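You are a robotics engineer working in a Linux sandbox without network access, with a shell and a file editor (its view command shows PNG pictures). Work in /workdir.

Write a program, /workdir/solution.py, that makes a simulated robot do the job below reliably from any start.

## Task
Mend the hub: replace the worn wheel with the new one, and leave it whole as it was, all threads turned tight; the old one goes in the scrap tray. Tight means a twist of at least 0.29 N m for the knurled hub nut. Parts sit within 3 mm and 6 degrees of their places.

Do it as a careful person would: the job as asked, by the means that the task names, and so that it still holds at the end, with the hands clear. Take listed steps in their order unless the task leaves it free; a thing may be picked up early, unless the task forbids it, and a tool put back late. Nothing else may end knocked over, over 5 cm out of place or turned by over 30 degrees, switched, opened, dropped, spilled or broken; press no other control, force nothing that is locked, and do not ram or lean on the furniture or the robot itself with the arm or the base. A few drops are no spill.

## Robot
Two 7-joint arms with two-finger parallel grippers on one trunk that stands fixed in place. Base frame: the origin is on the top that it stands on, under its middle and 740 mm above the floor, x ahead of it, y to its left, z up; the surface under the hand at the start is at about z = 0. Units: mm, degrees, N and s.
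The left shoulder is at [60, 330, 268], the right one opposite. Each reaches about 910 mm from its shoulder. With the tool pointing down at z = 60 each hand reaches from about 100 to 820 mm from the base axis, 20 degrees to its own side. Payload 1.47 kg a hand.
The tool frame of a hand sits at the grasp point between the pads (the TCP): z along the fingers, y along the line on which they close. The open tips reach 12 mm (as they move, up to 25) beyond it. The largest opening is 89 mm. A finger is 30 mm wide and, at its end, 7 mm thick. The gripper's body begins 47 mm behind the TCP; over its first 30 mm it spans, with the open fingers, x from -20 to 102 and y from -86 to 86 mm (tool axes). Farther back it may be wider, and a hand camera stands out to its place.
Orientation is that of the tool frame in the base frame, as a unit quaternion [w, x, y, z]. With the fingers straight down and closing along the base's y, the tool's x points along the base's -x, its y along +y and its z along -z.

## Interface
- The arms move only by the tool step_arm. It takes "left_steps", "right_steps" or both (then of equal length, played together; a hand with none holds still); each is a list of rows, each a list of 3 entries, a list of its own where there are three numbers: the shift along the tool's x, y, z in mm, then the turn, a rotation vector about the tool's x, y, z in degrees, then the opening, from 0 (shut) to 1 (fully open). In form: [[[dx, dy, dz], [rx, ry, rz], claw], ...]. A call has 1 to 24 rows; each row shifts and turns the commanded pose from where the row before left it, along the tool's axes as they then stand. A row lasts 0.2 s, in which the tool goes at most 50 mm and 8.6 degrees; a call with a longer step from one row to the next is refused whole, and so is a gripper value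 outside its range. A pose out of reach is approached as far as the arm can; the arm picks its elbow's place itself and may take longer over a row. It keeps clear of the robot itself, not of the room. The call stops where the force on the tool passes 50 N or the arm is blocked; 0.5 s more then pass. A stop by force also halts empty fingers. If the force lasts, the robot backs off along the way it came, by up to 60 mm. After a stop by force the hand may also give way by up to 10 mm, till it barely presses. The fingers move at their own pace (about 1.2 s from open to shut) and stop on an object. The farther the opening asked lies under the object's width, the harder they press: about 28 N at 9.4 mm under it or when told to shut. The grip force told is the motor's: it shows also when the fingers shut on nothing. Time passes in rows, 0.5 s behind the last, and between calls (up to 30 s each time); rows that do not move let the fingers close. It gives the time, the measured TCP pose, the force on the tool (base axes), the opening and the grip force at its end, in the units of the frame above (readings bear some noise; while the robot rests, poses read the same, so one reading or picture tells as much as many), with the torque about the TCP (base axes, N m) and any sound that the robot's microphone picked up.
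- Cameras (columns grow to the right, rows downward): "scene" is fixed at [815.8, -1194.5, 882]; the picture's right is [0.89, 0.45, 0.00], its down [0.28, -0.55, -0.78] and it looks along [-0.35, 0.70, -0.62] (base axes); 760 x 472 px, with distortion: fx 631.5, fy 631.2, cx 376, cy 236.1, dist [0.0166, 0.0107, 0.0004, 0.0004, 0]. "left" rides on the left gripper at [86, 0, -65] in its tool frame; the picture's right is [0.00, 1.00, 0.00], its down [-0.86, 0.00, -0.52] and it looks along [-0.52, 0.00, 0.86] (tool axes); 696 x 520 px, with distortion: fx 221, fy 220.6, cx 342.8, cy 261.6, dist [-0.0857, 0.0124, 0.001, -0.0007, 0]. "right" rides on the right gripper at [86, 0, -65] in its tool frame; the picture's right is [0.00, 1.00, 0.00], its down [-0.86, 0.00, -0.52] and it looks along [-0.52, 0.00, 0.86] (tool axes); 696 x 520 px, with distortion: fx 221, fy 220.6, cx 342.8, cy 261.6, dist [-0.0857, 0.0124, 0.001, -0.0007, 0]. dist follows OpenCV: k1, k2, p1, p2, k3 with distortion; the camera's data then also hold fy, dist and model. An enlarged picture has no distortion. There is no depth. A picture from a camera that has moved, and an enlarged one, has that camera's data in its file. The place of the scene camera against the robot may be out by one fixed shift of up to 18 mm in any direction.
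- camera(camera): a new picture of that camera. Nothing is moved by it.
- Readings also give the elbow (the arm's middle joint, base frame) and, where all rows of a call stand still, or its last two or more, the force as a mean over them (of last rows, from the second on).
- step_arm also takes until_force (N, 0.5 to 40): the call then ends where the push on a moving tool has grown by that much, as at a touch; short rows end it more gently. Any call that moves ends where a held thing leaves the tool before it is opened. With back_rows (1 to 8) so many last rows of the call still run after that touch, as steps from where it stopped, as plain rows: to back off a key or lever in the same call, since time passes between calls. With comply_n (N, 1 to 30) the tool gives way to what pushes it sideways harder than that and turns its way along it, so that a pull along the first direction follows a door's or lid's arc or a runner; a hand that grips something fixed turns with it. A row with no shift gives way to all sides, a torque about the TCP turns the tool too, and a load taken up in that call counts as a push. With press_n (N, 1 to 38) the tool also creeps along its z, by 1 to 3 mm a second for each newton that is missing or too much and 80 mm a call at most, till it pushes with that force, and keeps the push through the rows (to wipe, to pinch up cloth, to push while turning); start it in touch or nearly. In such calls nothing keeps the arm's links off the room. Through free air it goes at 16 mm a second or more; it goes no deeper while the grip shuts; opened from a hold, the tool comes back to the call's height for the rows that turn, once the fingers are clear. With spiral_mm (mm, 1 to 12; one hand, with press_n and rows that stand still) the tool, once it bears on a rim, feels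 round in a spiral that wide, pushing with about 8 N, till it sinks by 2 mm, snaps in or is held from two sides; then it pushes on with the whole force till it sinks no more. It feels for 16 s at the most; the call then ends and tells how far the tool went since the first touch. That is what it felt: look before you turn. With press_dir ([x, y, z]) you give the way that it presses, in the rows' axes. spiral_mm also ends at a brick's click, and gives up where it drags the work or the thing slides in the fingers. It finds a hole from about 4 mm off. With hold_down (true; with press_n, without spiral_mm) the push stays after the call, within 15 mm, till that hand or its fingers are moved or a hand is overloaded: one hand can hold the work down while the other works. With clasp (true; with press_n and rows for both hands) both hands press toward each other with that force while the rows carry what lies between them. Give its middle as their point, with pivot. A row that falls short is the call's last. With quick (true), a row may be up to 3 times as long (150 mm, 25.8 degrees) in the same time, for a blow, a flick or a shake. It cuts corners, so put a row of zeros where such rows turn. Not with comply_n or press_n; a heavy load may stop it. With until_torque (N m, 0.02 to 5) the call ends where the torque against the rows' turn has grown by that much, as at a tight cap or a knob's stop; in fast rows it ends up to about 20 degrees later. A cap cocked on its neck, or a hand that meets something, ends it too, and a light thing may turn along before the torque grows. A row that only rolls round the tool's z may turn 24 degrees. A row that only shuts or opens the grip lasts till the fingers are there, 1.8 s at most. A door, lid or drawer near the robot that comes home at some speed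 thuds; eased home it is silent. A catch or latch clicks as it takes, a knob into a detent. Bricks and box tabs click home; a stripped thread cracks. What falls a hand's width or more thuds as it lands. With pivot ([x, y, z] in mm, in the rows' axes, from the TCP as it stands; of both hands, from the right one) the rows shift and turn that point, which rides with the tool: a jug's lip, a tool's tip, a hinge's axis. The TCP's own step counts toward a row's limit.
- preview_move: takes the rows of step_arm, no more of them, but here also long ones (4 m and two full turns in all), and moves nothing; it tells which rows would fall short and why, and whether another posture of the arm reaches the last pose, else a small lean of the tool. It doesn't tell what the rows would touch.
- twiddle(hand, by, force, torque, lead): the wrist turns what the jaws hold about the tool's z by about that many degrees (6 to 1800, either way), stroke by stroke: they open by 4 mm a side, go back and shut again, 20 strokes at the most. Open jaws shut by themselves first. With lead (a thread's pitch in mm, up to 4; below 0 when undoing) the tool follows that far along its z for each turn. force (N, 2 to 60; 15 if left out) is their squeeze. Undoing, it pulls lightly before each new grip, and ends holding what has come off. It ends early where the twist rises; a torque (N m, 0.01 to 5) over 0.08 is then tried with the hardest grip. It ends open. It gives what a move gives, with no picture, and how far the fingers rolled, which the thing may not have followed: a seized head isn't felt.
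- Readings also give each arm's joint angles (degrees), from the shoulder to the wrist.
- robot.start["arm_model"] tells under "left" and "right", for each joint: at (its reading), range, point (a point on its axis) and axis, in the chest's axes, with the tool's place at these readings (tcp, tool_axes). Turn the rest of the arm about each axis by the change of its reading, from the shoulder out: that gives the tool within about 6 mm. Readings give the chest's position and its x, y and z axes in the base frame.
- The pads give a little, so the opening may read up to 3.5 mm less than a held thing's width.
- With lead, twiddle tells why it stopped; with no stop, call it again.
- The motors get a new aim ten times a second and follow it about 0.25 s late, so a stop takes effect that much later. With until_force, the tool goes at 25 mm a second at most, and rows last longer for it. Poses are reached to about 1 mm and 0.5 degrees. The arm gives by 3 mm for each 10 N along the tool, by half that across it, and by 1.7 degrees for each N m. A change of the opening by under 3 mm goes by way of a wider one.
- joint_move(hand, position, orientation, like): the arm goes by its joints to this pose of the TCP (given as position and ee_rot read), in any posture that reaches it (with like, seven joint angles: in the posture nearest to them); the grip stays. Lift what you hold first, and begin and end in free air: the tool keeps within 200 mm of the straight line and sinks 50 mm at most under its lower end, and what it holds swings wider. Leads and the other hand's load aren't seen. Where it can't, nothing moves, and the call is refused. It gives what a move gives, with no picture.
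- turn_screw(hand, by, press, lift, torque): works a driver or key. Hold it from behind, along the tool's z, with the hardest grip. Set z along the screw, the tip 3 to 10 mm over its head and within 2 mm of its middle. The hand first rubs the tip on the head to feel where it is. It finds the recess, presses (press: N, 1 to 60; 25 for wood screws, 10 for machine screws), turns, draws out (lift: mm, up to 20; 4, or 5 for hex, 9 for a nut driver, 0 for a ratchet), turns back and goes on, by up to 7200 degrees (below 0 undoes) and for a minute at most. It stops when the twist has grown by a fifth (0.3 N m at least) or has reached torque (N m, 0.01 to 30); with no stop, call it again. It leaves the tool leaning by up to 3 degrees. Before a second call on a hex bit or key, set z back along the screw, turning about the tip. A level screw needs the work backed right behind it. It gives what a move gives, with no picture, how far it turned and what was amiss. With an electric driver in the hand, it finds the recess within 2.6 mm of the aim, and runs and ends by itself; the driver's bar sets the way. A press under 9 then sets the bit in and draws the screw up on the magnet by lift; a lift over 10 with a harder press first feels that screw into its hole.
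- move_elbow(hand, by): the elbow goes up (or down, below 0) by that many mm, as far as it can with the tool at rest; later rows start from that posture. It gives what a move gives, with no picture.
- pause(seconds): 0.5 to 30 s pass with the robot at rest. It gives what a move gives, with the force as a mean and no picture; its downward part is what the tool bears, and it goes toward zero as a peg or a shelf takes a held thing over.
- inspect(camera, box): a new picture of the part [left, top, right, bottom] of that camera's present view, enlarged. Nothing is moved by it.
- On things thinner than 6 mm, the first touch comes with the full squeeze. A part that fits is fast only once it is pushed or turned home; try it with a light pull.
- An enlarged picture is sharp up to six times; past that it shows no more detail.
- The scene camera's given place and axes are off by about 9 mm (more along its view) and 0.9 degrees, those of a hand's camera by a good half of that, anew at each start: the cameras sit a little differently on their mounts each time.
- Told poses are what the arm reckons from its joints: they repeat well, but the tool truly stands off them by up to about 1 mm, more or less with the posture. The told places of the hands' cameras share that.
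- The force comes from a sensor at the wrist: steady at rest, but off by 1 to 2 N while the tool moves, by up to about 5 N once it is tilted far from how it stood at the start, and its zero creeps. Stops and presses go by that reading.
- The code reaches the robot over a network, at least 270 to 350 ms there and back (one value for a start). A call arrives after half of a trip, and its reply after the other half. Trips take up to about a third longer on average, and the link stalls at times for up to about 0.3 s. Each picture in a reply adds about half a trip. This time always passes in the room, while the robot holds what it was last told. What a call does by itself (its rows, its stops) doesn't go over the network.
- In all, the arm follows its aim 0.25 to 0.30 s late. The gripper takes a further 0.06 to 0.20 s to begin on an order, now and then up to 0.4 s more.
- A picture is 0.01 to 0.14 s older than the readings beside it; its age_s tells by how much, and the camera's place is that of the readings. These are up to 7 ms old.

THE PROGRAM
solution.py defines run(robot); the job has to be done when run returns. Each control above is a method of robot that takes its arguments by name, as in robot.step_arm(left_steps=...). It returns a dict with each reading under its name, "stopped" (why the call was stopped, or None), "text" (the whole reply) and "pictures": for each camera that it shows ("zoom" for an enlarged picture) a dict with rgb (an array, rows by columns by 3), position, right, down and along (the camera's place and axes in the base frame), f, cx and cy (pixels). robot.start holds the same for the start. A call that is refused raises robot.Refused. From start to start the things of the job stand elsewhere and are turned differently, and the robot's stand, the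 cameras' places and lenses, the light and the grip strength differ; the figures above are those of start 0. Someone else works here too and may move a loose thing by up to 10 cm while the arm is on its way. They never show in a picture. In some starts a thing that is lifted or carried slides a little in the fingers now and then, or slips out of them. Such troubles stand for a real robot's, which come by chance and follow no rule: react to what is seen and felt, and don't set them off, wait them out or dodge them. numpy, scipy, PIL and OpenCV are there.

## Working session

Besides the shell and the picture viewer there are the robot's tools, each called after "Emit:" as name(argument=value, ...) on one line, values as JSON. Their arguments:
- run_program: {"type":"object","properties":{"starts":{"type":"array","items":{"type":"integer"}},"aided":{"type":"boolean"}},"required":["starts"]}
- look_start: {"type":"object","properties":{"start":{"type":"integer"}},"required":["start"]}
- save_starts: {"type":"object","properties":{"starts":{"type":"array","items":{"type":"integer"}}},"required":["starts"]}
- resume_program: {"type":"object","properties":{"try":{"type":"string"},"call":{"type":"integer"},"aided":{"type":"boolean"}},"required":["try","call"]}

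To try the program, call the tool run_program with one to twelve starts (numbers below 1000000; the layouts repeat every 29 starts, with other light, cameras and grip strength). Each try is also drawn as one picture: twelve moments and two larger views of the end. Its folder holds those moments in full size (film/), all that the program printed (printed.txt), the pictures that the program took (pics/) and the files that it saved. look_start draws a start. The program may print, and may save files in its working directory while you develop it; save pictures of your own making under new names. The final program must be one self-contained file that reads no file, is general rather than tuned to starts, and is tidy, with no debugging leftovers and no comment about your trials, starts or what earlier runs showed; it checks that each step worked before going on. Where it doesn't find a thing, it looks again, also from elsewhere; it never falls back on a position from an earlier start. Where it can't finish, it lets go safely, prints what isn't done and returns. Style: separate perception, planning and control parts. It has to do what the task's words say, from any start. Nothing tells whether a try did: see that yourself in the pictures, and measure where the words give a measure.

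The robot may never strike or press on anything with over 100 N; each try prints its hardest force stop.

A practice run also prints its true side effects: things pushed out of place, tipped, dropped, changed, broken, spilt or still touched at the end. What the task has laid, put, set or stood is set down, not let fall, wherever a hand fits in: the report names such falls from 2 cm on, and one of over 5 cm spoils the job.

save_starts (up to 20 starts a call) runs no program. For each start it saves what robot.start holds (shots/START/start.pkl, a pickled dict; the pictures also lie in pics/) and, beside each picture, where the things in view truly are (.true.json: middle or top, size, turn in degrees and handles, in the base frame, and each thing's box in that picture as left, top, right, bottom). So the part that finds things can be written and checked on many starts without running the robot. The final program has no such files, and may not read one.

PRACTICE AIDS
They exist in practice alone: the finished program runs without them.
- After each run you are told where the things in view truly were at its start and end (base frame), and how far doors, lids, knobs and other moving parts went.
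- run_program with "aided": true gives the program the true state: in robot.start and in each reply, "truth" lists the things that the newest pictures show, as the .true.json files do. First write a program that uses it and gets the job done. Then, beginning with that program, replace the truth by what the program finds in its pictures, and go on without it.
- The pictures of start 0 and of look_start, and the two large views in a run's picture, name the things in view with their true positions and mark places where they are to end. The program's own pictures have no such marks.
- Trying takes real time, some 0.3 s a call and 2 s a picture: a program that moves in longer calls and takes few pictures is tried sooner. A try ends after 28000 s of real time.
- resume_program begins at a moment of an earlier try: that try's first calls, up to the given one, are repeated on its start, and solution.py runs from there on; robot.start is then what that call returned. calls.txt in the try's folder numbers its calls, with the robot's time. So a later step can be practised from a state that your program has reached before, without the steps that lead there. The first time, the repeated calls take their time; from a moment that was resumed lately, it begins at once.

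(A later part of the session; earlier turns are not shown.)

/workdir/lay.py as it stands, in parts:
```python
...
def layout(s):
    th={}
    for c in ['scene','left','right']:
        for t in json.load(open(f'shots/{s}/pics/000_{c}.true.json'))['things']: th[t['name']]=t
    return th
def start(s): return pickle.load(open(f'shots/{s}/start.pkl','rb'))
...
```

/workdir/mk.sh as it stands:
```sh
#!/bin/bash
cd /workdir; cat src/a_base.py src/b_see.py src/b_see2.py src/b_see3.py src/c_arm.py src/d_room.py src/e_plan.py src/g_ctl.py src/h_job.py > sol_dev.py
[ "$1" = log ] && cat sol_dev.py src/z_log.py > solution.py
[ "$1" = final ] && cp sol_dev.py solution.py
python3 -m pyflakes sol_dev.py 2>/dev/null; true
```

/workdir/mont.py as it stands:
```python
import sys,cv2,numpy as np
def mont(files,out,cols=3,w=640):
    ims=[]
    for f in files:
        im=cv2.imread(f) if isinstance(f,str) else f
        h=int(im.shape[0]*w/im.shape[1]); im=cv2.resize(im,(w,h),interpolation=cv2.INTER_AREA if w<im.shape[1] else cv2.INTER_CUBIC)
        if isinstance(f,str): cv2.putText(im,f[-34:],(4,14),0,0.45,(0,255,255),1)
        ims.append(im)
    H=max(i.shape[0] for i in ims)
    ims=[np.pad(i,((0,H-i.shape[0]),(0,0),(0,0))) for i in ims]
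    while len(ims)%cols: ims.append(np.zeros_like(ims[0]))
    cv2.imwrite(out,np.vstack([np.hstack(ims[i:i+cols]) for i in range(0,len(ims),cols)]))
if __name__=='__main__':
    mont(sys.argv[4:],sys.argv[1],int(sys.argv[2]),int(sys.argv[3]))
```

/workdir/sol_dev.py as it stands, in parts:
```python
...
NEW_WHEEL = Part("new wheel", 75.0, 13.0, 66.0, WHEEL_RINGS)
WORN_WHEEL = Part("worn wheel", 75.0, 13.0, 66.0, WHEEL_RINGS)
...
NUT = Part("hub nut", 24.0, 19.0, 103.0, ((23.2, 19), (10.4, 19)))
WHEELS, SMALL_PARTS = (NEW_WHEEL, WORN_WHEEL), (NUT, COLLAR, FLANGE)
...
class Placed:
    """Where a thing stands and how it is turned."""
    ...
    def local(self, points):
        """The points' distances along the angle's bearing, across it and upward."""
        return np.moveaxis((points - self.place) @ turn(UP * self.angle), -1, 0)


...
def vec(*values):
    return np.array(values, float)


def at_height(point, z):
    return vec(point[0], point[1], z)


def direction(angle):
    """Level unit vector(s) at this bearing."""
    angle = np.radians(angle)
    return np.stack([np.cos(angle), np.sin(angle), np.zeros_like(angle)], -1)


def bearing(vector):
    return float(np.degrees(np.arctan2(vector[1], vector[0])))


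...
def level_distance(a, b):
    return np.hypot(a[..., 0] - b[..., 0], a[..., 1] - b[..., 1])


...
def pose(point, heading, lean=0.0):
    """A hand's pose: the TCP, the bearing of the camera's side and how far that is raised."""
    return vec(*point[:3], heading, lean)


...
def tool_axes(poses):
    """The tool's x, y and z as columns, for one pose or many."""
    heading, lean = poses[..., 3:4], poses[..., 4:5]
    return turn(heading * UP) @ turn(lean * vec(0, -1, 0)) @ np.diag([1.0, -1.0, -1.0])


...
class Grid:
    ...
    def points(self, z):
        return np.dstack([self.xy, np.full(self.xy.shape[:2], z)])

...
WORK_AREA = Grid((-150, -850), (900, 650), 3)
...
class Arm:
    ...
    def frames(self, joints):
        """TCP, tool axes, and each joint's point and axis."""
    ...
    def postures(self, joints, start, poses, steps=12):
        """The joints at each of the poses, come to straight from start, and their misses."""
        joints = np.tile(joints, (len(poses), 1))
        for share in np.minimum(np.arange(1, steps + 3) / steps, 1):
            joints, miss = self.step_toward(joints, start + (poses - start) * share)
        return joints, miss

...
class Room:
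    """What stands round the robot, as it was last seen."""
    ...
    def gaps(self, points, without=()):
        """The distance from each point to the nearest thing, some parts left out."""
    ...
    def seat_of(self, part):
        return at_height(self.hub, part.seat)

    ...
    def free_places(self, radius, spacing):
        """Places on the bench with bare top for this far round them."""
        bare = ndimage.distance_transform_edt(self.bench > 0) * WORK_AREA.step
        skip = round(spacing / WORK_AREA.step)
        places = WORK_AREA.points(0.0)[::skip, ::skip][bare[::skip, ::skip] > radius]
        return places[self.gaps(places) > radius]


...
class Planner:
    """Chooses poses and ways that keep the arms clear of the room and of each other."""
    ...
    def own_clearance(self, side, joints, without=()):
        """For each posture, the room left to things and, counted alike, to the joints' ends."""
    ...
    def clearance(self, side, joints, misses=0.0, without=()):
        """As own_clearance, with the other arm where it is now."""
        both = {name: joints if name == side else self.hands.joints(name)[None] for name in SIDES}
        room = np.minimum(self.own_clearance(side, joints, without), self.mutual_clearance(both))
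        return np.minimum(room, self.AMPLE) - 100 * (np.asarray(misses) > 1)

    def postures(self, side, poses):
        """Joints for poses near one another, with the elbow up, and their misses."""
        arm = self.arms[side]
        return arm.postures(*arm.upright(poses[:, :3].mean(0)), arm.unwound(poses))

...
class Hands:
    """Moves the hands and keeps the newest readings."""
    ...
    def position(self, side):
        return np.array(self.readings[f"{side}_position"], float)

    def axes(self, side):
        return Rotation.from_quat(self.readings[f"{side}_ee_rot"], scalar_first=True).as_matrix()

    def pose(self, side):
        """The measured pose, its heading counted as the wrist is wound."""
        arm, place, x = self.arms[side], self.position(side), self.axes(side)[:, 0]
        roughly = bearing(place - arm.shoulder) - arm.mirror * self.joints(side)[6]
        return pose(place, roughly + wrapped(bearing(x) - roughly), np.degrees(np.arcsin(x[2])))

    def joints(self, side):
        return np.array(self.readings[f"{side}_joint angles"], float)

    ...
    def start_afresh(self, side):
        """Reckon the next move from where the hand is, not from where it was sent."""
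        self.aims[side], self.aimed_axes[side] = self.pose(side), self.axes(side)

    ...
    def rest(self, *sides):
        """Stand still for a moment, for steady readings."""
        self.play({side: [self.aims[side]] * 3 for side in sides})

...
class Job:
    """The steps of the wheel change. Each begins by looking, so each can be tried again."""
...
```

```bash
cd /workdir; cat src/b_see.py src/b_see2.py src/b_see3.py; cat t_plan.py lay.py
```

```text
# =============================================================================
# Perception
# =============================================================================

class Grid:
    """A level raster of places; its first index runs along x, its second along y."""

    def __init__(self, low, high, step):
        self.low, self.step = np.array(low[:2], float), step
        ticks = [np.arange(low[i], high[i], step) for i in (0, 1)]
        self.xy = np.stack(np.meshgrid(*ticks, indexing="ij"), -1).astype(float)

    @classmethod
    def around(cls, centre, half, step):
        return cls(centre[:2] - half, centre[:2] + half, step)

    def points(self, z):
        return np.dstack([self.xy, np.full(self.xy.shape[:2], z)])

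    def offsets(self, half):
        """Places about a middle cell, for templates."""
        count = int(np.ceil(half / self.step))
        return np.mgrid[-count:count + 1, -count:count + 1] * float(self.step)

    def peak(self, scores):
        cell = np.unravel_index(np.argmax(scores), scores.shape)
        return self.xy[cell], float(scores[cell])

    def read(self, values, points):
        cells = np.moveaxis((points[..., :2] - self.low) / self.step, -1, 0)
        return ndimage.map_coordinates(values, cells, order=1)


WORK_AREA = Grid((-150, -850), (900, 650), 3)


class View:
    """A picture of a hand camera. mount is the shift and turn by which the
    camera truly sits off its told place, in the camera's own axes."""

    def __init__(self, picture, balance, mount=np.zeros(6)):
        self.lens = picture
        self.image = cv2.GaussianBlur((picture["rgb"] * balance).astype(np.float32), (0, 0), 0.8)
        told = np.array([picture["right"], picture["down"], picture["along"]], float)
        self.position = np.array(picture["position"], float) + mount[:3] @ told
        self.axes = turn(mount[3:]).T @ told

    def rays(self, points):
        local = (points - self.position) @ self.axes.T
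        depth = np.maximum(local[..., 2], 1.0)
        return np.clip(local[..., 0] / depth, -3, 3), np.clip(local[..., 1] / depth, -3, 3)

    def project(self, points):
        x, y = self.rays(points)
        k1, k2, p1, p2, k3 = self.lens.get("dist", np.zeros(5))
        r2 = x * x + y * y
        gain = 1 + r2 * (k1 + r2 * (k2 + r2 * k3))
        across = x * gain + 2 * p1 * x * y + p2 * (r2 + 2 * x * x)
        down = y * gain + 2 * p2 * x * y + p1 * (r2 + 2 * y * y)
        return (self.lens["cx"] + self.lens["f"] * across,
                self.lens["cy"] + self.lens.get("fy", self.lens["f"]) * down)

    def shows(self, points):
        """Whether the points are in the picture and not behind the open gripper."""
        u, v = self.project(points)
        x, y = self.rays(points)
        gripper = (y > 0.64) | (y > 0.1) & (abs(x) > 0.3) & (abs(x) < 0.5 + 1.5 * y)
        height, width = self.image.shape[:2]
        return (u > 2) & (u < width - 3) & (v > 2) & (v < height - 3) & ~gripper

    def colours(self, points):
        """The colours seen at a two-dimensional array of points."""
        u, v = self.project(points)
        return cv2.remap(self.image, u.astype(np.float32), v.astype(np.float32),
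                         cv2.INTER_LINEAR, borderMode=cv2.BORDER_REPLICATE)

    def tones(self, points):
        """As colours, on a scale where a change of hue counts for more than a shadow."""
        logs = np.log(self.colours(points) + 15)
        return 2 * logs - logs.mean(-1, keepdims=True)


def white_balance(picture):
    """Colour gains from the gripper's white body at the foot of a whole picture."""
    height, width = picture["rgb"].shape[:2]
    white = np.median(picture["rgb"][height - 30:, 2 * width // 5:3 * width // 5], axis=(0, 1))
    return white.mean() / np.maximum(white, 1)


def shares(colours):
    """Red, green and blue against the brightness."""
    return np.moveaxis(colours / (colours.mean(-1, keepdims=True) + 10), -1, 0)


def is_green(colours, least=0.075):
    red, green, blue = shares(colours)
    tinted = (green - red > least) & (green > blue)
    brightness = colours.mean(-1)
    return tinted & (brightness > 0.4 * np.median(brightness[tinted])) if tinted.any() else tinted


def is_red(colours):
    red, green, blue = shares(colours)
    return (red - green > 0.2) & (green - blue < 0.25)


def is_yellow(colours):
    red, green, blue = shares(colours)
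    return (red > green) & (green - blue > 0.25)


def correlate(values, template):
    return cv2.filter2D(values.astype(np.float32), -1, template.astype(np.float32),
                        borderType=cv2.BORDER_CONSTANT)


def colour_map(views, test, z):
    """For each place of the work area at this height: in how many views it
    passes the colour test, and in how many it shows."""
    points = WORK_AREA.points(z)
    shown = [view.shows(points) for view in views]
    passed = [ndimage.binary_opening(test(view.colours(points)) & seen, np.ones((3, 3)))
              for view, seen in zip(views, shown)]
    return np.sum(passed, 0), np.sum(shown, 0)


def bare_bench(views):
    """1 where the bench top is seen bare, -1 where something else is, 0 where nothing is seen."""
    green, shown = colour_map(views, is_green, 0.0)
    patches, _ = ndimage.label(green)
    large = np.bincount(patches.ravel())[patches] * WORK_AREA.step ** 2 > 80 ** 2
    return np.where((green > 0) & large, 1.0, -np.sign(shown))


def best_match(evidence, inside, outside, half, angles):
    """Where and how turned the evidence is highest inside a shape and lowest round it."""
    x, y = WORK_AREA.offsets(half)
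    best = (None, 0.0, -np.inf)
    for angle in angles:
        cos, sin, _ = direction(angle)
        along, across = x * cos + y * sin, y * cos - x * sin
        plus, minus = inside(along, across), outside(along, across)
        place, score = WORK_AREA.peak(correlate(evidence, plus / plus.sum() - minus / minus.sum()))
        if score > best[2]:
            best = (at_height(place, 0.0), float(angle), score)
    return best


def find_wall(bench):
    """The longest straight edge at which the bench ends ahead: its normal and distance."""
    bare = WORK_AREA.xy[(bench > 0) & ~ndimage.binary_erosion(bench > 0)]
    edge = WORK_AREA.xy[(bench > 0) & ndimage.binary_dilation(bench < 0)]
    if len(edge) == 0:
        return None
    normals = direction(np.arange(-70, 70, 0.5))
    ends = np.sort(bare @ normals[:, :2].T, axis=0)[-5]
    lengths = (np.abs(edge @ normals[:, :2].T - ends) < 12).sum(0) * WORK_AREA.step
    best = np.argmax(lengths)
    return (normals[best], ends[best] - 6) if lengths[best] > 150 else None


def find_leaflet(bench, wall):
    """The leaflet by its foot, a long edge with bare bench before it."""
    if wall is not None:
        bench = bench * (WORK_AREA.points(0.0) @ wall[0] < wall[1] - 40)
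    half = LEAFLET_SIZE[0] / 2
    foot, facing, score = best_match(
        bench, lambda back, side: (abs(side) < half) & (back < 0) & (back > -12),
        lambda back, side: (abs(side) < half) & (back > 0) & (back < 12),
        half + 10, np.arange(-80, 81, 1.5))
    return Placed(foot, facing) if score > 1.2 else None


def find_tray(views):
    """The red tray's middle, and the bearing of its longer side."""
    red, shown = colour_map(views, is_red, TRAY_RIM)

    def beyond(along, across):
        return np.maximum(abs(along) - TRAY_SIZE[0] / 2, abs(across) - TRAY_SIZE[1] / 2)

    middle, angle, score = best_match(
        red / np.maximum(shown, 1), lambda *at: abs(beyond(*at) + 12) < 12,
        lambda *at: abs(beyond(*at) - 12) < 12, 190, np.arange(-90, 90, 3))
    return Placed(middle, angle) if score > 0.5 else None


def ring_votes(view, rings, grid, z):
    """For each place of the grid, how well edges run round it at these radii."""
    points = grid.points(z)
    tones = view.tones(points)
    gx, gy = (ndimage.gaussian_filter(tones, (0.8, 0.8, 0), order=order)
              for order in ((1, 0, 0), (0, 1, 0)))
    weight = view.shows(points) / (np.sum(gx * gx + gy * gy, -1) + 0.05 ** 2)
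    x, y = grid.offsets(max(rings) + 3 * grid.step)
    band = np.mean([np.exp(-0.5 * ((np.hypot(x, y) - radius) / grid.step) ** 2) / radius
                    for radius in rings], 0)
    band /= band.sum()
    angle = 2 * np.arctan2(y, x)
    return (correlate(weight * np.sum(gx * gx - gy * gy, -1), band * np.cos(angle))
            + correlate(weight * np.sum(2 * gx * gy, -1), band * np.sin(angle)))


def edge_strengths(view, rings, centre, width, axes=np.eye(3)):
    """From 0 to 1, how sharply the colour changes across each ring, all round it."""
    outward = direction(np.arange(0, 360, 3.0)) @ axes.T
    rings = np.array(rings)[:, None, :]
    points = centre + rings[..., :1] * outward + rings[..., 1:] * axes[:, 2]
    inner, outer = (view.tones(points + side * width * outward) for side in (-1, 1))
    change = np.linalg.norm(outer - inner, axis=-1)
    return view.shows(points) * change / (change + 0.2)


def fit_rings(view, rings, guess, reach):
    """The centre, within reach of the guess, about which the view best shows
    the rings (radius and height), and the share of the first one that it shows."""
    radius, top = rings[0]
    grid = Grid.around(guess, reach + radius + 5, 0.7)
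    near = np.linalg.norm(grid.xy - guess[:2], axis=-1) <= reach
    radii = [r for r, height in rings if abs(height - top) <= 1]
    peaks = {z: grid.peak(near * ring_votes(view, radii, grid, z + top))
             for z in guess[2] + np.arange(-9, 10, 3)}
    z = max(peaks, key=lambda z: peaks[z][1])
    centre = at_height(peaks[z][0], z)
    sight = (centre - view.position) / np.linalg.norm(centre - view.position)
    for width in (1.0, 0.5, 0.25):
        corners = centre + width * np.array([[0, 0, 0], [1, 0, 0], [0, 1, 0], 3 * sight])
        centre = minimize(lambda at: -edge_strengths(view, rings, at, width).mean(), centre,
                          method="Nelder-Mead",
                          options={"initial_simplex": corners, "xatol": 0.02}).x
    return centre, float(np.mean(edge_strengths(view, rings[:1], centre, 0.8) > 0.4))


def fit_tilt(view, rings, centre, hinge):
    """How far rings near this centre are tipped about the hinge's direction."""
    top = rings[0][1]
    about_top = [(radius, height - top) for radius, height in rings]

    def blur(unknowns, width):
        axes = turn(3 * unknowns[3] * hinge)
        return -edge_strengths(view, about_top, unknowns[:3], width, axes).mean()

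    unknowns = np.r_[centre + top * UP, 0.0]
    for width in (2.0, 1.0, 0.4):
        corners = unknowns + width * np.vstack([np.zeros(4), np.eye(4)])
        unknowns = minimize(blur, unknowns, (width,), method="Nelder-Mead",
                            options={"initial_simplex": corners, "xatol": 0.02}).x
    return 3 * unknowns[3]


def has_colour_of(view, part, place):
    """Whether the top face there is pink for the new wheel, brass for the collar, else drab."""
    radii = part.radius * np.array([0.65, 0.75, 0.85])[:, None, None]
    points = place + part.height * UP + radii * direction(np.arange(0, 360, 10))
    shown = view.shows(points)
    if not shown.any():
        return False
    colours = np.median(view.colours(points)[shown], axis=0)[None]
    tints = {NEW_WHEEL: is_red(colours)[0], COLLAR: is_yellow(colours)[0]}
    return tints.get(part, not any(tints.values()) and not is_green(colours, 0.15)[0])


def likely_places(views, part, grid, heights, count):
    """Places at these heights where the views seem to show the part, the likeliest first."""
    places = []
    for z in heights:
        top = z + part.height
        radii = [radius for radius, _ in part.rings[:2]]
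        shown = np.sum([view.shows(grid.points(top)) for view in views], 0)
        votes = sum(ring_votes(view, radii, grid, top) for view in views) / (shown + 1)
        for _ in range(2 * count):
            place, score = grid.peak(votes)
            votes[level_distance(grid.xy, place) < part.radius] = -1
            place = at_height(place, z)
            fitting = [has_colour_of(view, part, place) for view in views if view.shows(place)]
            if score > 0.1 and 2 * sum(fitting) > len(fitting):
                places.append((score, place))
    return [place for _, place in sorted(places, key=lambda found: -found[0])[:count]]


def find_mark(view, place):
    """The bearing of the dark line that shows where the collar's flat is, or None."""
    angles = np.arange(0, 360, 0.5)
    points = place + COLLAR.height * UP + np.arange(14, 19.5)[:, None, None] * direction(angles)
    redness = view.colours(points)[..., 0].mean(0)
    dark = 1 - redness / ndimage.median_filter(redness, 81, mode="wrap")
    darkest = np.argmax(ndimage.uniform_filter1d(dark, 15, mode="wrap"))
    if dark[darkest] < 0.25:
        return None
    off = wrapped(angles - angles[darkest])
    weights = (abs(off) < 10) * np.clip(dark / dark[darkest] - 0.3, 0, 0.4)
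    return float(angles[darkest] + np.average(off, weights=weights))


def fit_mount(views, sightings, z):
    """A camera's mount and a fixed thing's place, from where it seemed to be in several views."""
    def misfit(unknowns):
        mount, place = unknowns[:6], at_height(unknowns[6:], z)
        errors = [mount / [5, 5, 5, 0.6, 0.6, 0.6]]
        for view, sighting in zip(views, sightings):
            seen = view.axes @ (sighting - view.position)
            error = turn(mount[3:]) @ seen + mount[:3] - view.axes @ (place - view.position)
            in_depth = seen * (error @ seen) / (seen @ seen)
            errors.append((error - in_depth) / 0.3 + in_depth / 1.0)
        return np.concatenate(errors)

    fit = least_squares(misfit, np.r_[np.zeros(6), np.mean(sightings, 0)[:2]])
    return fit.x[:6], at_height(fit.x[6:], z), float(np.abs(fit.fun[6:]).max())


class Camera:
    """A hand's camera, with what has been learnt about its colours and its mount."""

    def __init__(self, robot, side, hands):
        self.robot, self.side, self.hands = robot, side, hands
        self.first = robot.start["pictures"][side]
        self.first_pose = hands.position(side), hands.axes(side)
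        self.balance = white_balance(self.first)
        self.mount = np.zeros(6)

    def view(self, picture):
        return View(picture, self.balance, self.mount)

    def whole(self):
        return self.view(self.robot.camera(camera=self.side)["pictures"][self.side])

    def close_up(self, centre, radius):
        """An enlarged view of a level disc."""
        position, axes = self.first_pose
        change = self.hands.axes(self.side) @ axes.T
        now = {name: change @ self.first[name] for name in ("right", "down", "along")}
        now["position"] = self.hands.position(self.side) + change @ (self.first["position"] - position)
        u, v = self.view(self.first | now).project(centre + radius * direction(np.arange(0, 360, 15)))
        height, width = self.first["rgb"].shape[:2]
        box = np.clip([u.min(), v.min(), u.max(), v.max()], [0, 0, 20, 20],
                      [width - 20, height - 20, width, height])
        reply = self.robot.inspect(camera=self.side, box=box.astype(int).tolist())
        return self.view(reply["pictures"]["zoom"])

from sol_dev import *
from lay import *
import time,sys,types
np.set_printoptions(precision=0,suppress=True,linewidth=200)
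for s in (map(int,sys.argv[1:]) if sys.argv[1:] else range(29)):
    st=start(s);th=layout(s);hands=Hands(types.SimpleNamespace(start=st));room=Room();pl=Planner(room,hands)
    hub=room.hub=at_height(th['worn wheel']['centre'],0); n=direction(th['worn wheel']['yaw']+90.); room.wall=(n,n@hub+455)
    lf=th['leaflet']; room.leaflet=Placed(at_height(lf['centre'],0)-96.5*direction(lf['yaw']+90.),lf['yaw']+90.)
    room.tray=Placed(at_height(th['scrap']['top'],0),th['scrap']['yaw'])
    room.rest=at_height(th['new wheel']['centre'],0)
    room.parts={p:room.seat_of(p) for p in (WORN_WHEEL,*SMALL_PARTS)}; room.parts[NEW_WHEEL]=at_height(room.rest,56)
    P=WORK_AREA.points(0.); a,b,_=room.tray.local(P)
    room.bench=1.*((room.gaps(P)>3)&((abs(a)>110)|(abs(b)>105))&(level_distance(P,vec(60,330))>65)&(level_distance(P,vec(60,-330))>65)&(P@n>n@hub-330))
    t=time.time()
    try:
        w=pl.wheel_stop(); c=pl.clasps(WORN_WHEEL,room.parts[WORN_WHEEL],w)[0]; sw=pl.scrap_way(w)
        print(s,'stop',w[:2],'%.0f'%c.merit,c.stations[[0,-1],3],'scrap %.0f'%sw[0],sw[1][1],end=' ')
    except Trouble as e: print(s,e,end=' ')
    del room.parts[WORN_WHEEL]
    c=pl.clasps(NEW_WHEEL,room.parts[NEW_WHEEL],room.seat_of(NEW_WHEEL))
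    print('new',c and ('%.0f'%c[0].merit,c[0].stations[[0,-1],3]),'%.1fs'%(time.time()-t))
import json,pickle,numpy as np
def layout(s):
    th={}
    for c in ['scene','left','right']:
        for t in json.load(open(f'shots/{s}/pics/000_{c}.true.json'))['things']: th[t['name']]=t
    return th
def start(s): return pickle.load(open(f'shots/{s}/start.pkl','rb'))
def pic(f):
    import cv2
    d=json.load(open(f[:-4]+'.json')); d['rgb']=cv2.imread(f)[...,::-1]; return d
if __name__=='__main__':
  for s in range(33):
    th=layout(s); d=start(s)
    g=lambda n:(tuple(int(x) for x in th[n]['centre'][:2])+(int(th[n]['yaw']),)) if n in th else None
    print(s,'hub',g('worn wheel'),'new',g('new wheel') and g('new wheel')[:2],'tray',g('scrap tray'),'leaf',g('leaflet'),[ (n[:5],g(n)[:2]) for n in th if n not in('worn wheel','new wheel','scrap tray','leaflet','scrap','wheel rest','outer flange','keyed collar','knurled hub nut')],np.round(d['left_position']).astype(int),np.round(d['right_position']).astype(int))
```

```bash
cd /workdir; ls runs/013_start0; cat > st.py <<'E'
from sol_dev import *
from lay import *
import pickle,types
np.set_printoptions(precision=1,suppress=True,linewidth=200)
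PARTS={p.name:p for p in (*WHEELS,*SMALL_PARTS)}
def load(f,s):
    d=pickle.load(open(f,'rb')); hands=Hands(types.SimpleNamespace(start=start(s))); room=Room()
    for k,v in d['room'].items(): setattr(room,k,Placed(*v) if k in('tray','leaflet') and v is not None else v)
    room.parts={PARTS[k]:v for k,v in d['parts'].items()}
    return d,hands,room,Planner(room,hands)
def put(hands,pl,side,p):
    j=pl.postures(side,p[None])[0][0]
    hands.readings.update({f'{side}_joint angles':j,f'{side}_position':p[:3],f'{side}_ee_rot':Rotation.from_matrix(tool_axes(p)).as_quat(scalar_first=True)}); hands.start_afresh(side)
def true_room(s):
    st=start(s);th=layout(s);hands=Hands(types.SimpleNamespace(start=st));room=Room();pl=Planner(room,hands)
    hub=room.hub=at_height(th['worn wheel']['centre'],0); n=direction(th['worn wheel']['yaw']+90.); room.wall=(n,n@hub+455)
    lf=th['leaflet']; room.leaflet=Placed(at_height(lf['centre'],0)-96.5*direction(lf['yaw']+90.),lf['yaw']+90.)
    room.tray=Placed(at_height(th['scrap']['top'],0),th['scrap']['yaw'])
    room.rest=at_height(th['new wheel']['centre'],0)
    room.parts={p:room.seat_of(p) for p in (WORN_WHEEL,*SMALL_PARTS)}; room.parts[NEW_WHEEL]=at_height(room.rest,56)
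    P=WORK_AREA.points(0.); a,b,_=room.tray.local(P)
    room.bench=1.*((room.gaps(P)>3)&((abs(a)>110)|(abs(b)>105))&(level_distance(P,vec(60,330))>65)&(level_distance(P,vec(60,-330))>65)&(P@n>n@hub-330))
    return hands,room,pl
E
./mk.sh log; python3 - <<'E'
from st import *
d,hands,room,pl=load('runs/013_start0/state32.pkl',0)
put(hands,pl,'right',Job.WAITING['right']); put(hands,pl,'left',pose(vec(307,-201,152),105))
here=hands.pose('left'); print(here,hands.joints('left'),d['wheel_stop'])
places=room.free_places(49,21); places=places[level_distance(places,room.hub)<380]; print(len(places))
poses=np.array([pose(at_height(p,25),here[3]) for p in places])
j,m=hands.arms['left'].postures(hands.joints('left'),here,poses)
c=pl.clearance('left',j,m,(NUT,))
for i in np.argsort(-c)[:8]: print(poses[i],c[i],j[i],m[i])
for s in range(29):
    hands,room,pl=true_room(s)
    print(s,'hub',room.hub[:2],'rest',room.rest[:2],'tray',room.tray.place[:2],room.tray.angle,'dL %.0f'%level_distance(room.tray.place,hands.arms['left'].shoulder),'b %.0f'%bearing(hands.arms['left'].shoulder-room.tray.place))
E
```

```text
calls.txt
film
film.png
log.txt
pics
printed.txt
solution.py
state32.pkl
[ 307. -201.  152.  105.    0.] [ 87.6  28.7 -27.5  94.5  14.8  60.4 160.7] [ 315. -400.    0.]
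266
[312. 116.  25. 105.   0.] 25.0 [ 82.1   0.5 -41.5 157.7   0.9  21.9 144.7] 0.01794837953669818
[312.  95.  25. 105.   0.] 25.0 [ 83.1   3.3 -39.1 154.9   5.4  22.7 144.1] 0.01486656548458952
[312. 158.  25. 105.   0.] 25.0 [ 77.8  -5.1 -45.9 162.5 -10.1  21.4 146.5] 0.024269387343950462
[312. 137.  25. 105.   0.] 25.0 [ 80.4  -2.3 -43.9 160.2  -4.4  21.5 145.6] 0.02068430930107403
[291.  74.  25. 105.   0.] 25.0 [ 86.2   3.2 -37.3 154.8   5.1  22.7 149.3] 0.010585327195898634
[375. 158.  25. 105.   0.] 25.0 [ 73.1   6.5 -42.6 151.9  10.9  23.7 125.7] 0.03267191683985459
[333. 137.  25. 105.   0.] 25.0 [ 79.1   1.3 -43.3 156.9   2.4  22.1 138.5] 0.026473641368084503
[354. 137.  25. 105.   0.] 25.0 [ 76.6   4.9 -41.9 153.4   8.3  23.2 132.3] 0.026489774977305303
0 hub [ 308. -202.] rest [151. -47.] tray [ 513. -462.] -24.0 dL 912 b 120
1 hub [ 308. -131.] rest [161.  49.] tray [ 459. -426.] -49.0 dL 855 b 118
2 hub [ 225. -110.] rest [125. 133.] tray [ 294. -438.] -104.0 dL 803 b 107
3 hub [ 275. -160.] rest [155. 100.] tray [ 355. -441.] -56.0 dL 826 b 111
4 hub [ 308. -202.] rest [  91. -142.] tray [ 473. -448.] -48.0 dL 881 b 118
5 hub [ 308. -202.] rest [180. -54.] tray [ 537. -395.] -67.0 dL 868 b 123
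6 hub [ 308. -202.] rest [  94. -153.] tray [ 497. -428.] -44.0 dL 875 b 120
7 hub [ 237. -131.] rest [150.  96.] tray [ 406. -327.] -44.0 dL 742 b 118
8 hub [ 308. -131.] rest [215.  60.] tray [ 423. -336.] -23.0 dL 758 b 119
9 hub [ 343. -166.] rest [170. -55.] tray [ 525. -352.] -81.0 dL 825 b 124
10 hub [ 308. -202.] rest [190.  16.] tray [ 468. -369.] -31.0 dL 809 b 120
11 hub [ 308. -202.] rest [213.   8.] tray [ 494. -374.] -65.0 dL 827 b 122
12 hub [ 237. -131.] rest [ 82. 137.] tray [ 363. -380.] -67.0 dL 772 b 113
13 hub [ 308. -202.] rest [172.  55.] tray [ 493. -460.] -49.0 dL 901 b 119
14 hub [ 225. -110.] rest [109. 149.] tray [ 291. -398.] -94.0 dL 764 b 108
15 hub [ 308. -202.] rest [182. -49.] tray [ 506. -413.] -28.0 dL 867 b 121
16 hub [ 343. -166.] rest [ 122. -108.] tray [ 447. -371.] -73.0 dL 801 b 119
17 hub [ 343. -166.] rest [218.  32.] tray [ 535. -372.] -48.0 dL 848 b 124
18 hub [272. -96.] rest [ 90. 113.] tray [ 488. -213.] -58.0 dL 691 b 128
19 hub [ 308. -202.] rest [178.  62.] tray [ 403. -461.] -16.0 dL 862 b 113
20 hub [ 308. -202.] rest [131. -76.] tray [ 520. -474.] -75.0 dL 926 b 120
21 hub [ 308. -202.] rest [  93. -143.] tray [ 413. -400.] -29.0 dL 811 b 116
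22 hub [ 275. -160.] rest [174. 134.] tray [ 382. -491.] -92.0 dL 882 b 111
23 hub [ 308. -131.] rest [ 94. 104.] tray [ 534. -349.] -36.0 dL 828 b 125
24 hub [ 237. -131.] rest [127. 121.] tray [ 325. -344.] -30.0 dL 724 b 111
25 hub [ 225. -110.] rest [105. 158.] tray [ 268. -333.] -85.0 dL 695 b 107
26 hub [ 225. -110.] rest [228. 210.] tray [ 280. -350.] -73.0 dL 715 b 108
27 hub [ 225. -110.] rest [101. 167.] tray [ 256. -453.] -102.0 dL 807 b 104
28 hub [ 308. -202.] rest [ 121. -100.] tray [ 576. -360.] -30.0 dL 862 b 127
```

```bash
cd /workdir; python3 - <<'E'
from st import *
hands,room,pl=true_room(0)
a=hands.arms['left']; print(a.limits.T, a.shoulder)
for d in (500,600,650,680,700,710,720,730,740):
    p=pose(at_height(a.shoulder+d*direction(-60.),20),30)
    j,m=pl.postures('left',p[None]); f=a.frames(j)
    print(d,j[0],m,np.linalg.norm(f[2][0,4]-a.shoulder),np.linalg.norm(f[2][0,4]-f[0][0]),pl.own_clearance('left',j))
E
cat dev0.py | head -60; ls runs; cat last.sh
```

```text
[[-175. -116. -175.   -3. -175.  -95. -175.]
 [ 175.  118.  175.  181.  175.  178.  175.]] [ 60.3 329.9 267.9]
500 [ 77.   26.2 -17.  121.4  13.3  34.   80.6] [0.] 425.3069102769959 258.1992774822474 [-21.]
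600 [ 74.9  41.8 -17.7  95.   16.5  45.7  79.8] [0.] 525.46792327015 258.19929731461525 [-21.]
650 [ 72.2  51.1 -17.2  78.3  16.7  53.1  81. ] [0.] 575.1565288440931 258.19926705126306 [-21.]
680 [ 69.8  57.9 -16.3  65.5  16.1  58.7  82.4] [0.] 604.8391277257673 258.19923512303774 [-21.]
700 [ 67.5  63.6 -15.   54.5  15.   63.5  83.9] [0.] 624.5709446157189 258.19920783946446 [-21.]
710 [ 66.   67.4 -13.9  47.2  14.   66.7  85. ] [0.] 634.4184627582127 258.19919226211687 [-17.5]
720 [ 64.   72.9 -11.9  36.6  12.   71.3  86.5] [0.] 644.2477445741805 258.1991748327226 [-10.6]
730 [61.8 76.5 -6.6 29.4  6.7 74.3 88.4] [6.3] 647.8083853220894 258.19916231236544 [-13.4]
740 [60.8 83.1 -5.3 17.1  5.4 79.9 89.2] [38.2] 648.0137058781615 258.19915961722546 [-13.6]
import numpy as np, cv2, pickle
from scipy.spatial.transform import Rotation as Rot
DOWN=np.diag([-1.,1,-1])
def rz(a): return Rot.from_euler('z',a,degrees=True).as_matrix()
def ry(a): return Rot.from_euler('y',a,degrees=True).as_matrix()
def rx(a): return Rot.from_euler('x',a,degrees=True).as_matrix()
def V(*a): return np.array(a,float)
class B:
    def __init__(s,robot):
        s.robot=robot; s.r=robot.start; s.cmd={h:s.pose(h) for h in('left','right')}; s.claw={h:1 for h in s.cmd}; s.n=0
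    def pose(s,h):
        r=s.r;q=r[h+'_ee_rot']; return np.array(r[h+'_position']),Rot.from_quat(list(q[1:])+[q[0]]).as_matrix()
    def show(s,h,tag=''):
        r=s.r
        extra=[l for l in r['text'].split('\n') if not l.startswith(('left_','right_','chest','time','stopped')) and 'joints allow' not in l]
        print(tag,r['time'],h,r[h+'_position'],r[h+'_ee_rot'],'F',r[h+'_ft_force'],'T',r[h+'_wrist_torque'],'w',r[h+'_gripper_width'],r[h+'_grip_force'],r[h+'_joint angles'],(r['stopped'] or '')[:70],extra)
        assert 'out of reach' not in r['text']
    def rows(s,h,p,M,claw,step=40,n=None):
        p0,M0=s.cmd[h]; rv=Rot.from_matrix(M0.T@M).as_rotvec(degrees=True)
        if n is None: n=int(max(np.linalg.norm(p-p0)/step,np.linalg.norm(rv)/8))+1
        rows=[];Mi=M0
        for i in range(n):
            rows.append([(Mi.T@(p-p0)/n).tolist(),(rv/n).tolist(),claw]); Mi=Mi@Rot.from_rotvec(rv/n,degrees=True).as_matrix()
        return rows
    def go(s,h,p=None,M=None,claw=None,step=40,hold=0,**kw):
        if p is None: p=s.cmd[h][0]
        if M is None: M=s.cmd[h][1]
        if claw is None: claw=s.claw[h]
        p=np.array(p,float)
        rows=s.rows(h,p,M,claw,step)+[[[0,0,0],[0,0,0],claw]]*hold; s.claw[h]=claw
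        for i in range(0,len(rows),24):
            s.r=s.robot.step_arm(**{h+'_steps':rows[i:i+24]},**kw)
            if s.r['stopped']: break
        s.cmd[h]=s.pose(h) if s.r['stopped'] or 'press_n' in kw else (p,M)
        s.show(h,'go %s'%p.round(1))
    def call(s,name,h,**kw):
        s.r=getattr(s.robot,name)(hand=h,**kw); s.cmd[h]=s.pose(h); s.show(h,name)
    def cam(s,h):
        if h=='scene':
            c=s.scene; return c['position'],np.array([c['right'],c['down'],c['along']]),c
        p,M=s.pose(h)
        return p+M@V(86,0,-64.2),np.array([M@V(0,1,0),M@V(-.856,0,-.517),M@V(-.517,0,.856)]),dict(f=221,fy=220.6,cx=342.8,cy=261.6,dist=V(-0.0857, 0.0124, 0.001, -0.0007, 0))
    def zoom(s,h,P,rad,name=None):
        if h=='scene' and not hasattr(s,'scene'): s.scene=s.robot.camera(camera='scene')['pictures']['scene']
        c,A,k=s.cam(h); q=A@(np.array(P)-c)
        uv=cv2.projectPoints(q[None],V(0,0,0),V(0,0,0),np.array([[k['f'],0,k['cx']],[0,k['fy'],k['cy']],[0,0,1]]),k['dist'])[0].ravel()
        r=rad*k['f']/q[2]
        W,H=(760,472) if h=='scene' else (696,520)
        z=s.robot.inspect(camera=h,box=[max(0,int(uv[0]-r)),max(0,int(uv[1]-r)),min(W,int(uv[0]+r)),min(H,int(uv[1]+r))])
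        return z['pictures']['zoom']
    def truth(s,*names):
        t=s.robot.camera(camera='scene')['truth']
        print('  TRUTH',[(x['name'],x['centre'],x['yaw'],x['tilt']) for x in t if any(n in x['name'] for n in names)])
    def raw(s,h,rows,tag='raw',**kw):
        s.r=s.robot.step_arm(**{h+'_steps':rows},**kw); s.claw[h]=rows[-1][2]
        if s.r['stopped'] or 'press_n' in kw or 'comply_n' in kw: s.cmd[h]=s.pose(h)
        else:
            p,M=s.cmd[h]
            for d,rv,c in rows:
                p=p+M@V(*d); M=M@Rot.from_rotvec(rv,degrees=True).as_matrix()
003_start0
004_start0
005_start0
006_start0
007_start6
008_start0
009_start0
010_start0
011_start2
012_start13
012_start22
012_start24
012_start28
012_start36
012_start39
013_start0
#!/bin/bash
date; d=$(ls -d runs/* | tail -1); echo $d; cat $d/printed.txt | sed -E "s/\[-?[01]\.[0-9]+, -?[01]\.[0-9]+, -?[01]\.[0-9]+, -?[01]\.[0-9]+\] //; s/'hardest press[^']*'//; s/'stops so far[^']*'//; s/\[(-?[0-9.]+, ){6}-?[0-9.]+\]//" | cut -c1-${1:-200}
ls $d/pics/*zoom.png >/dev/null 2>&1 && python3 mont.py my/m.png 4 480 $d/pics/*zoom.png
```

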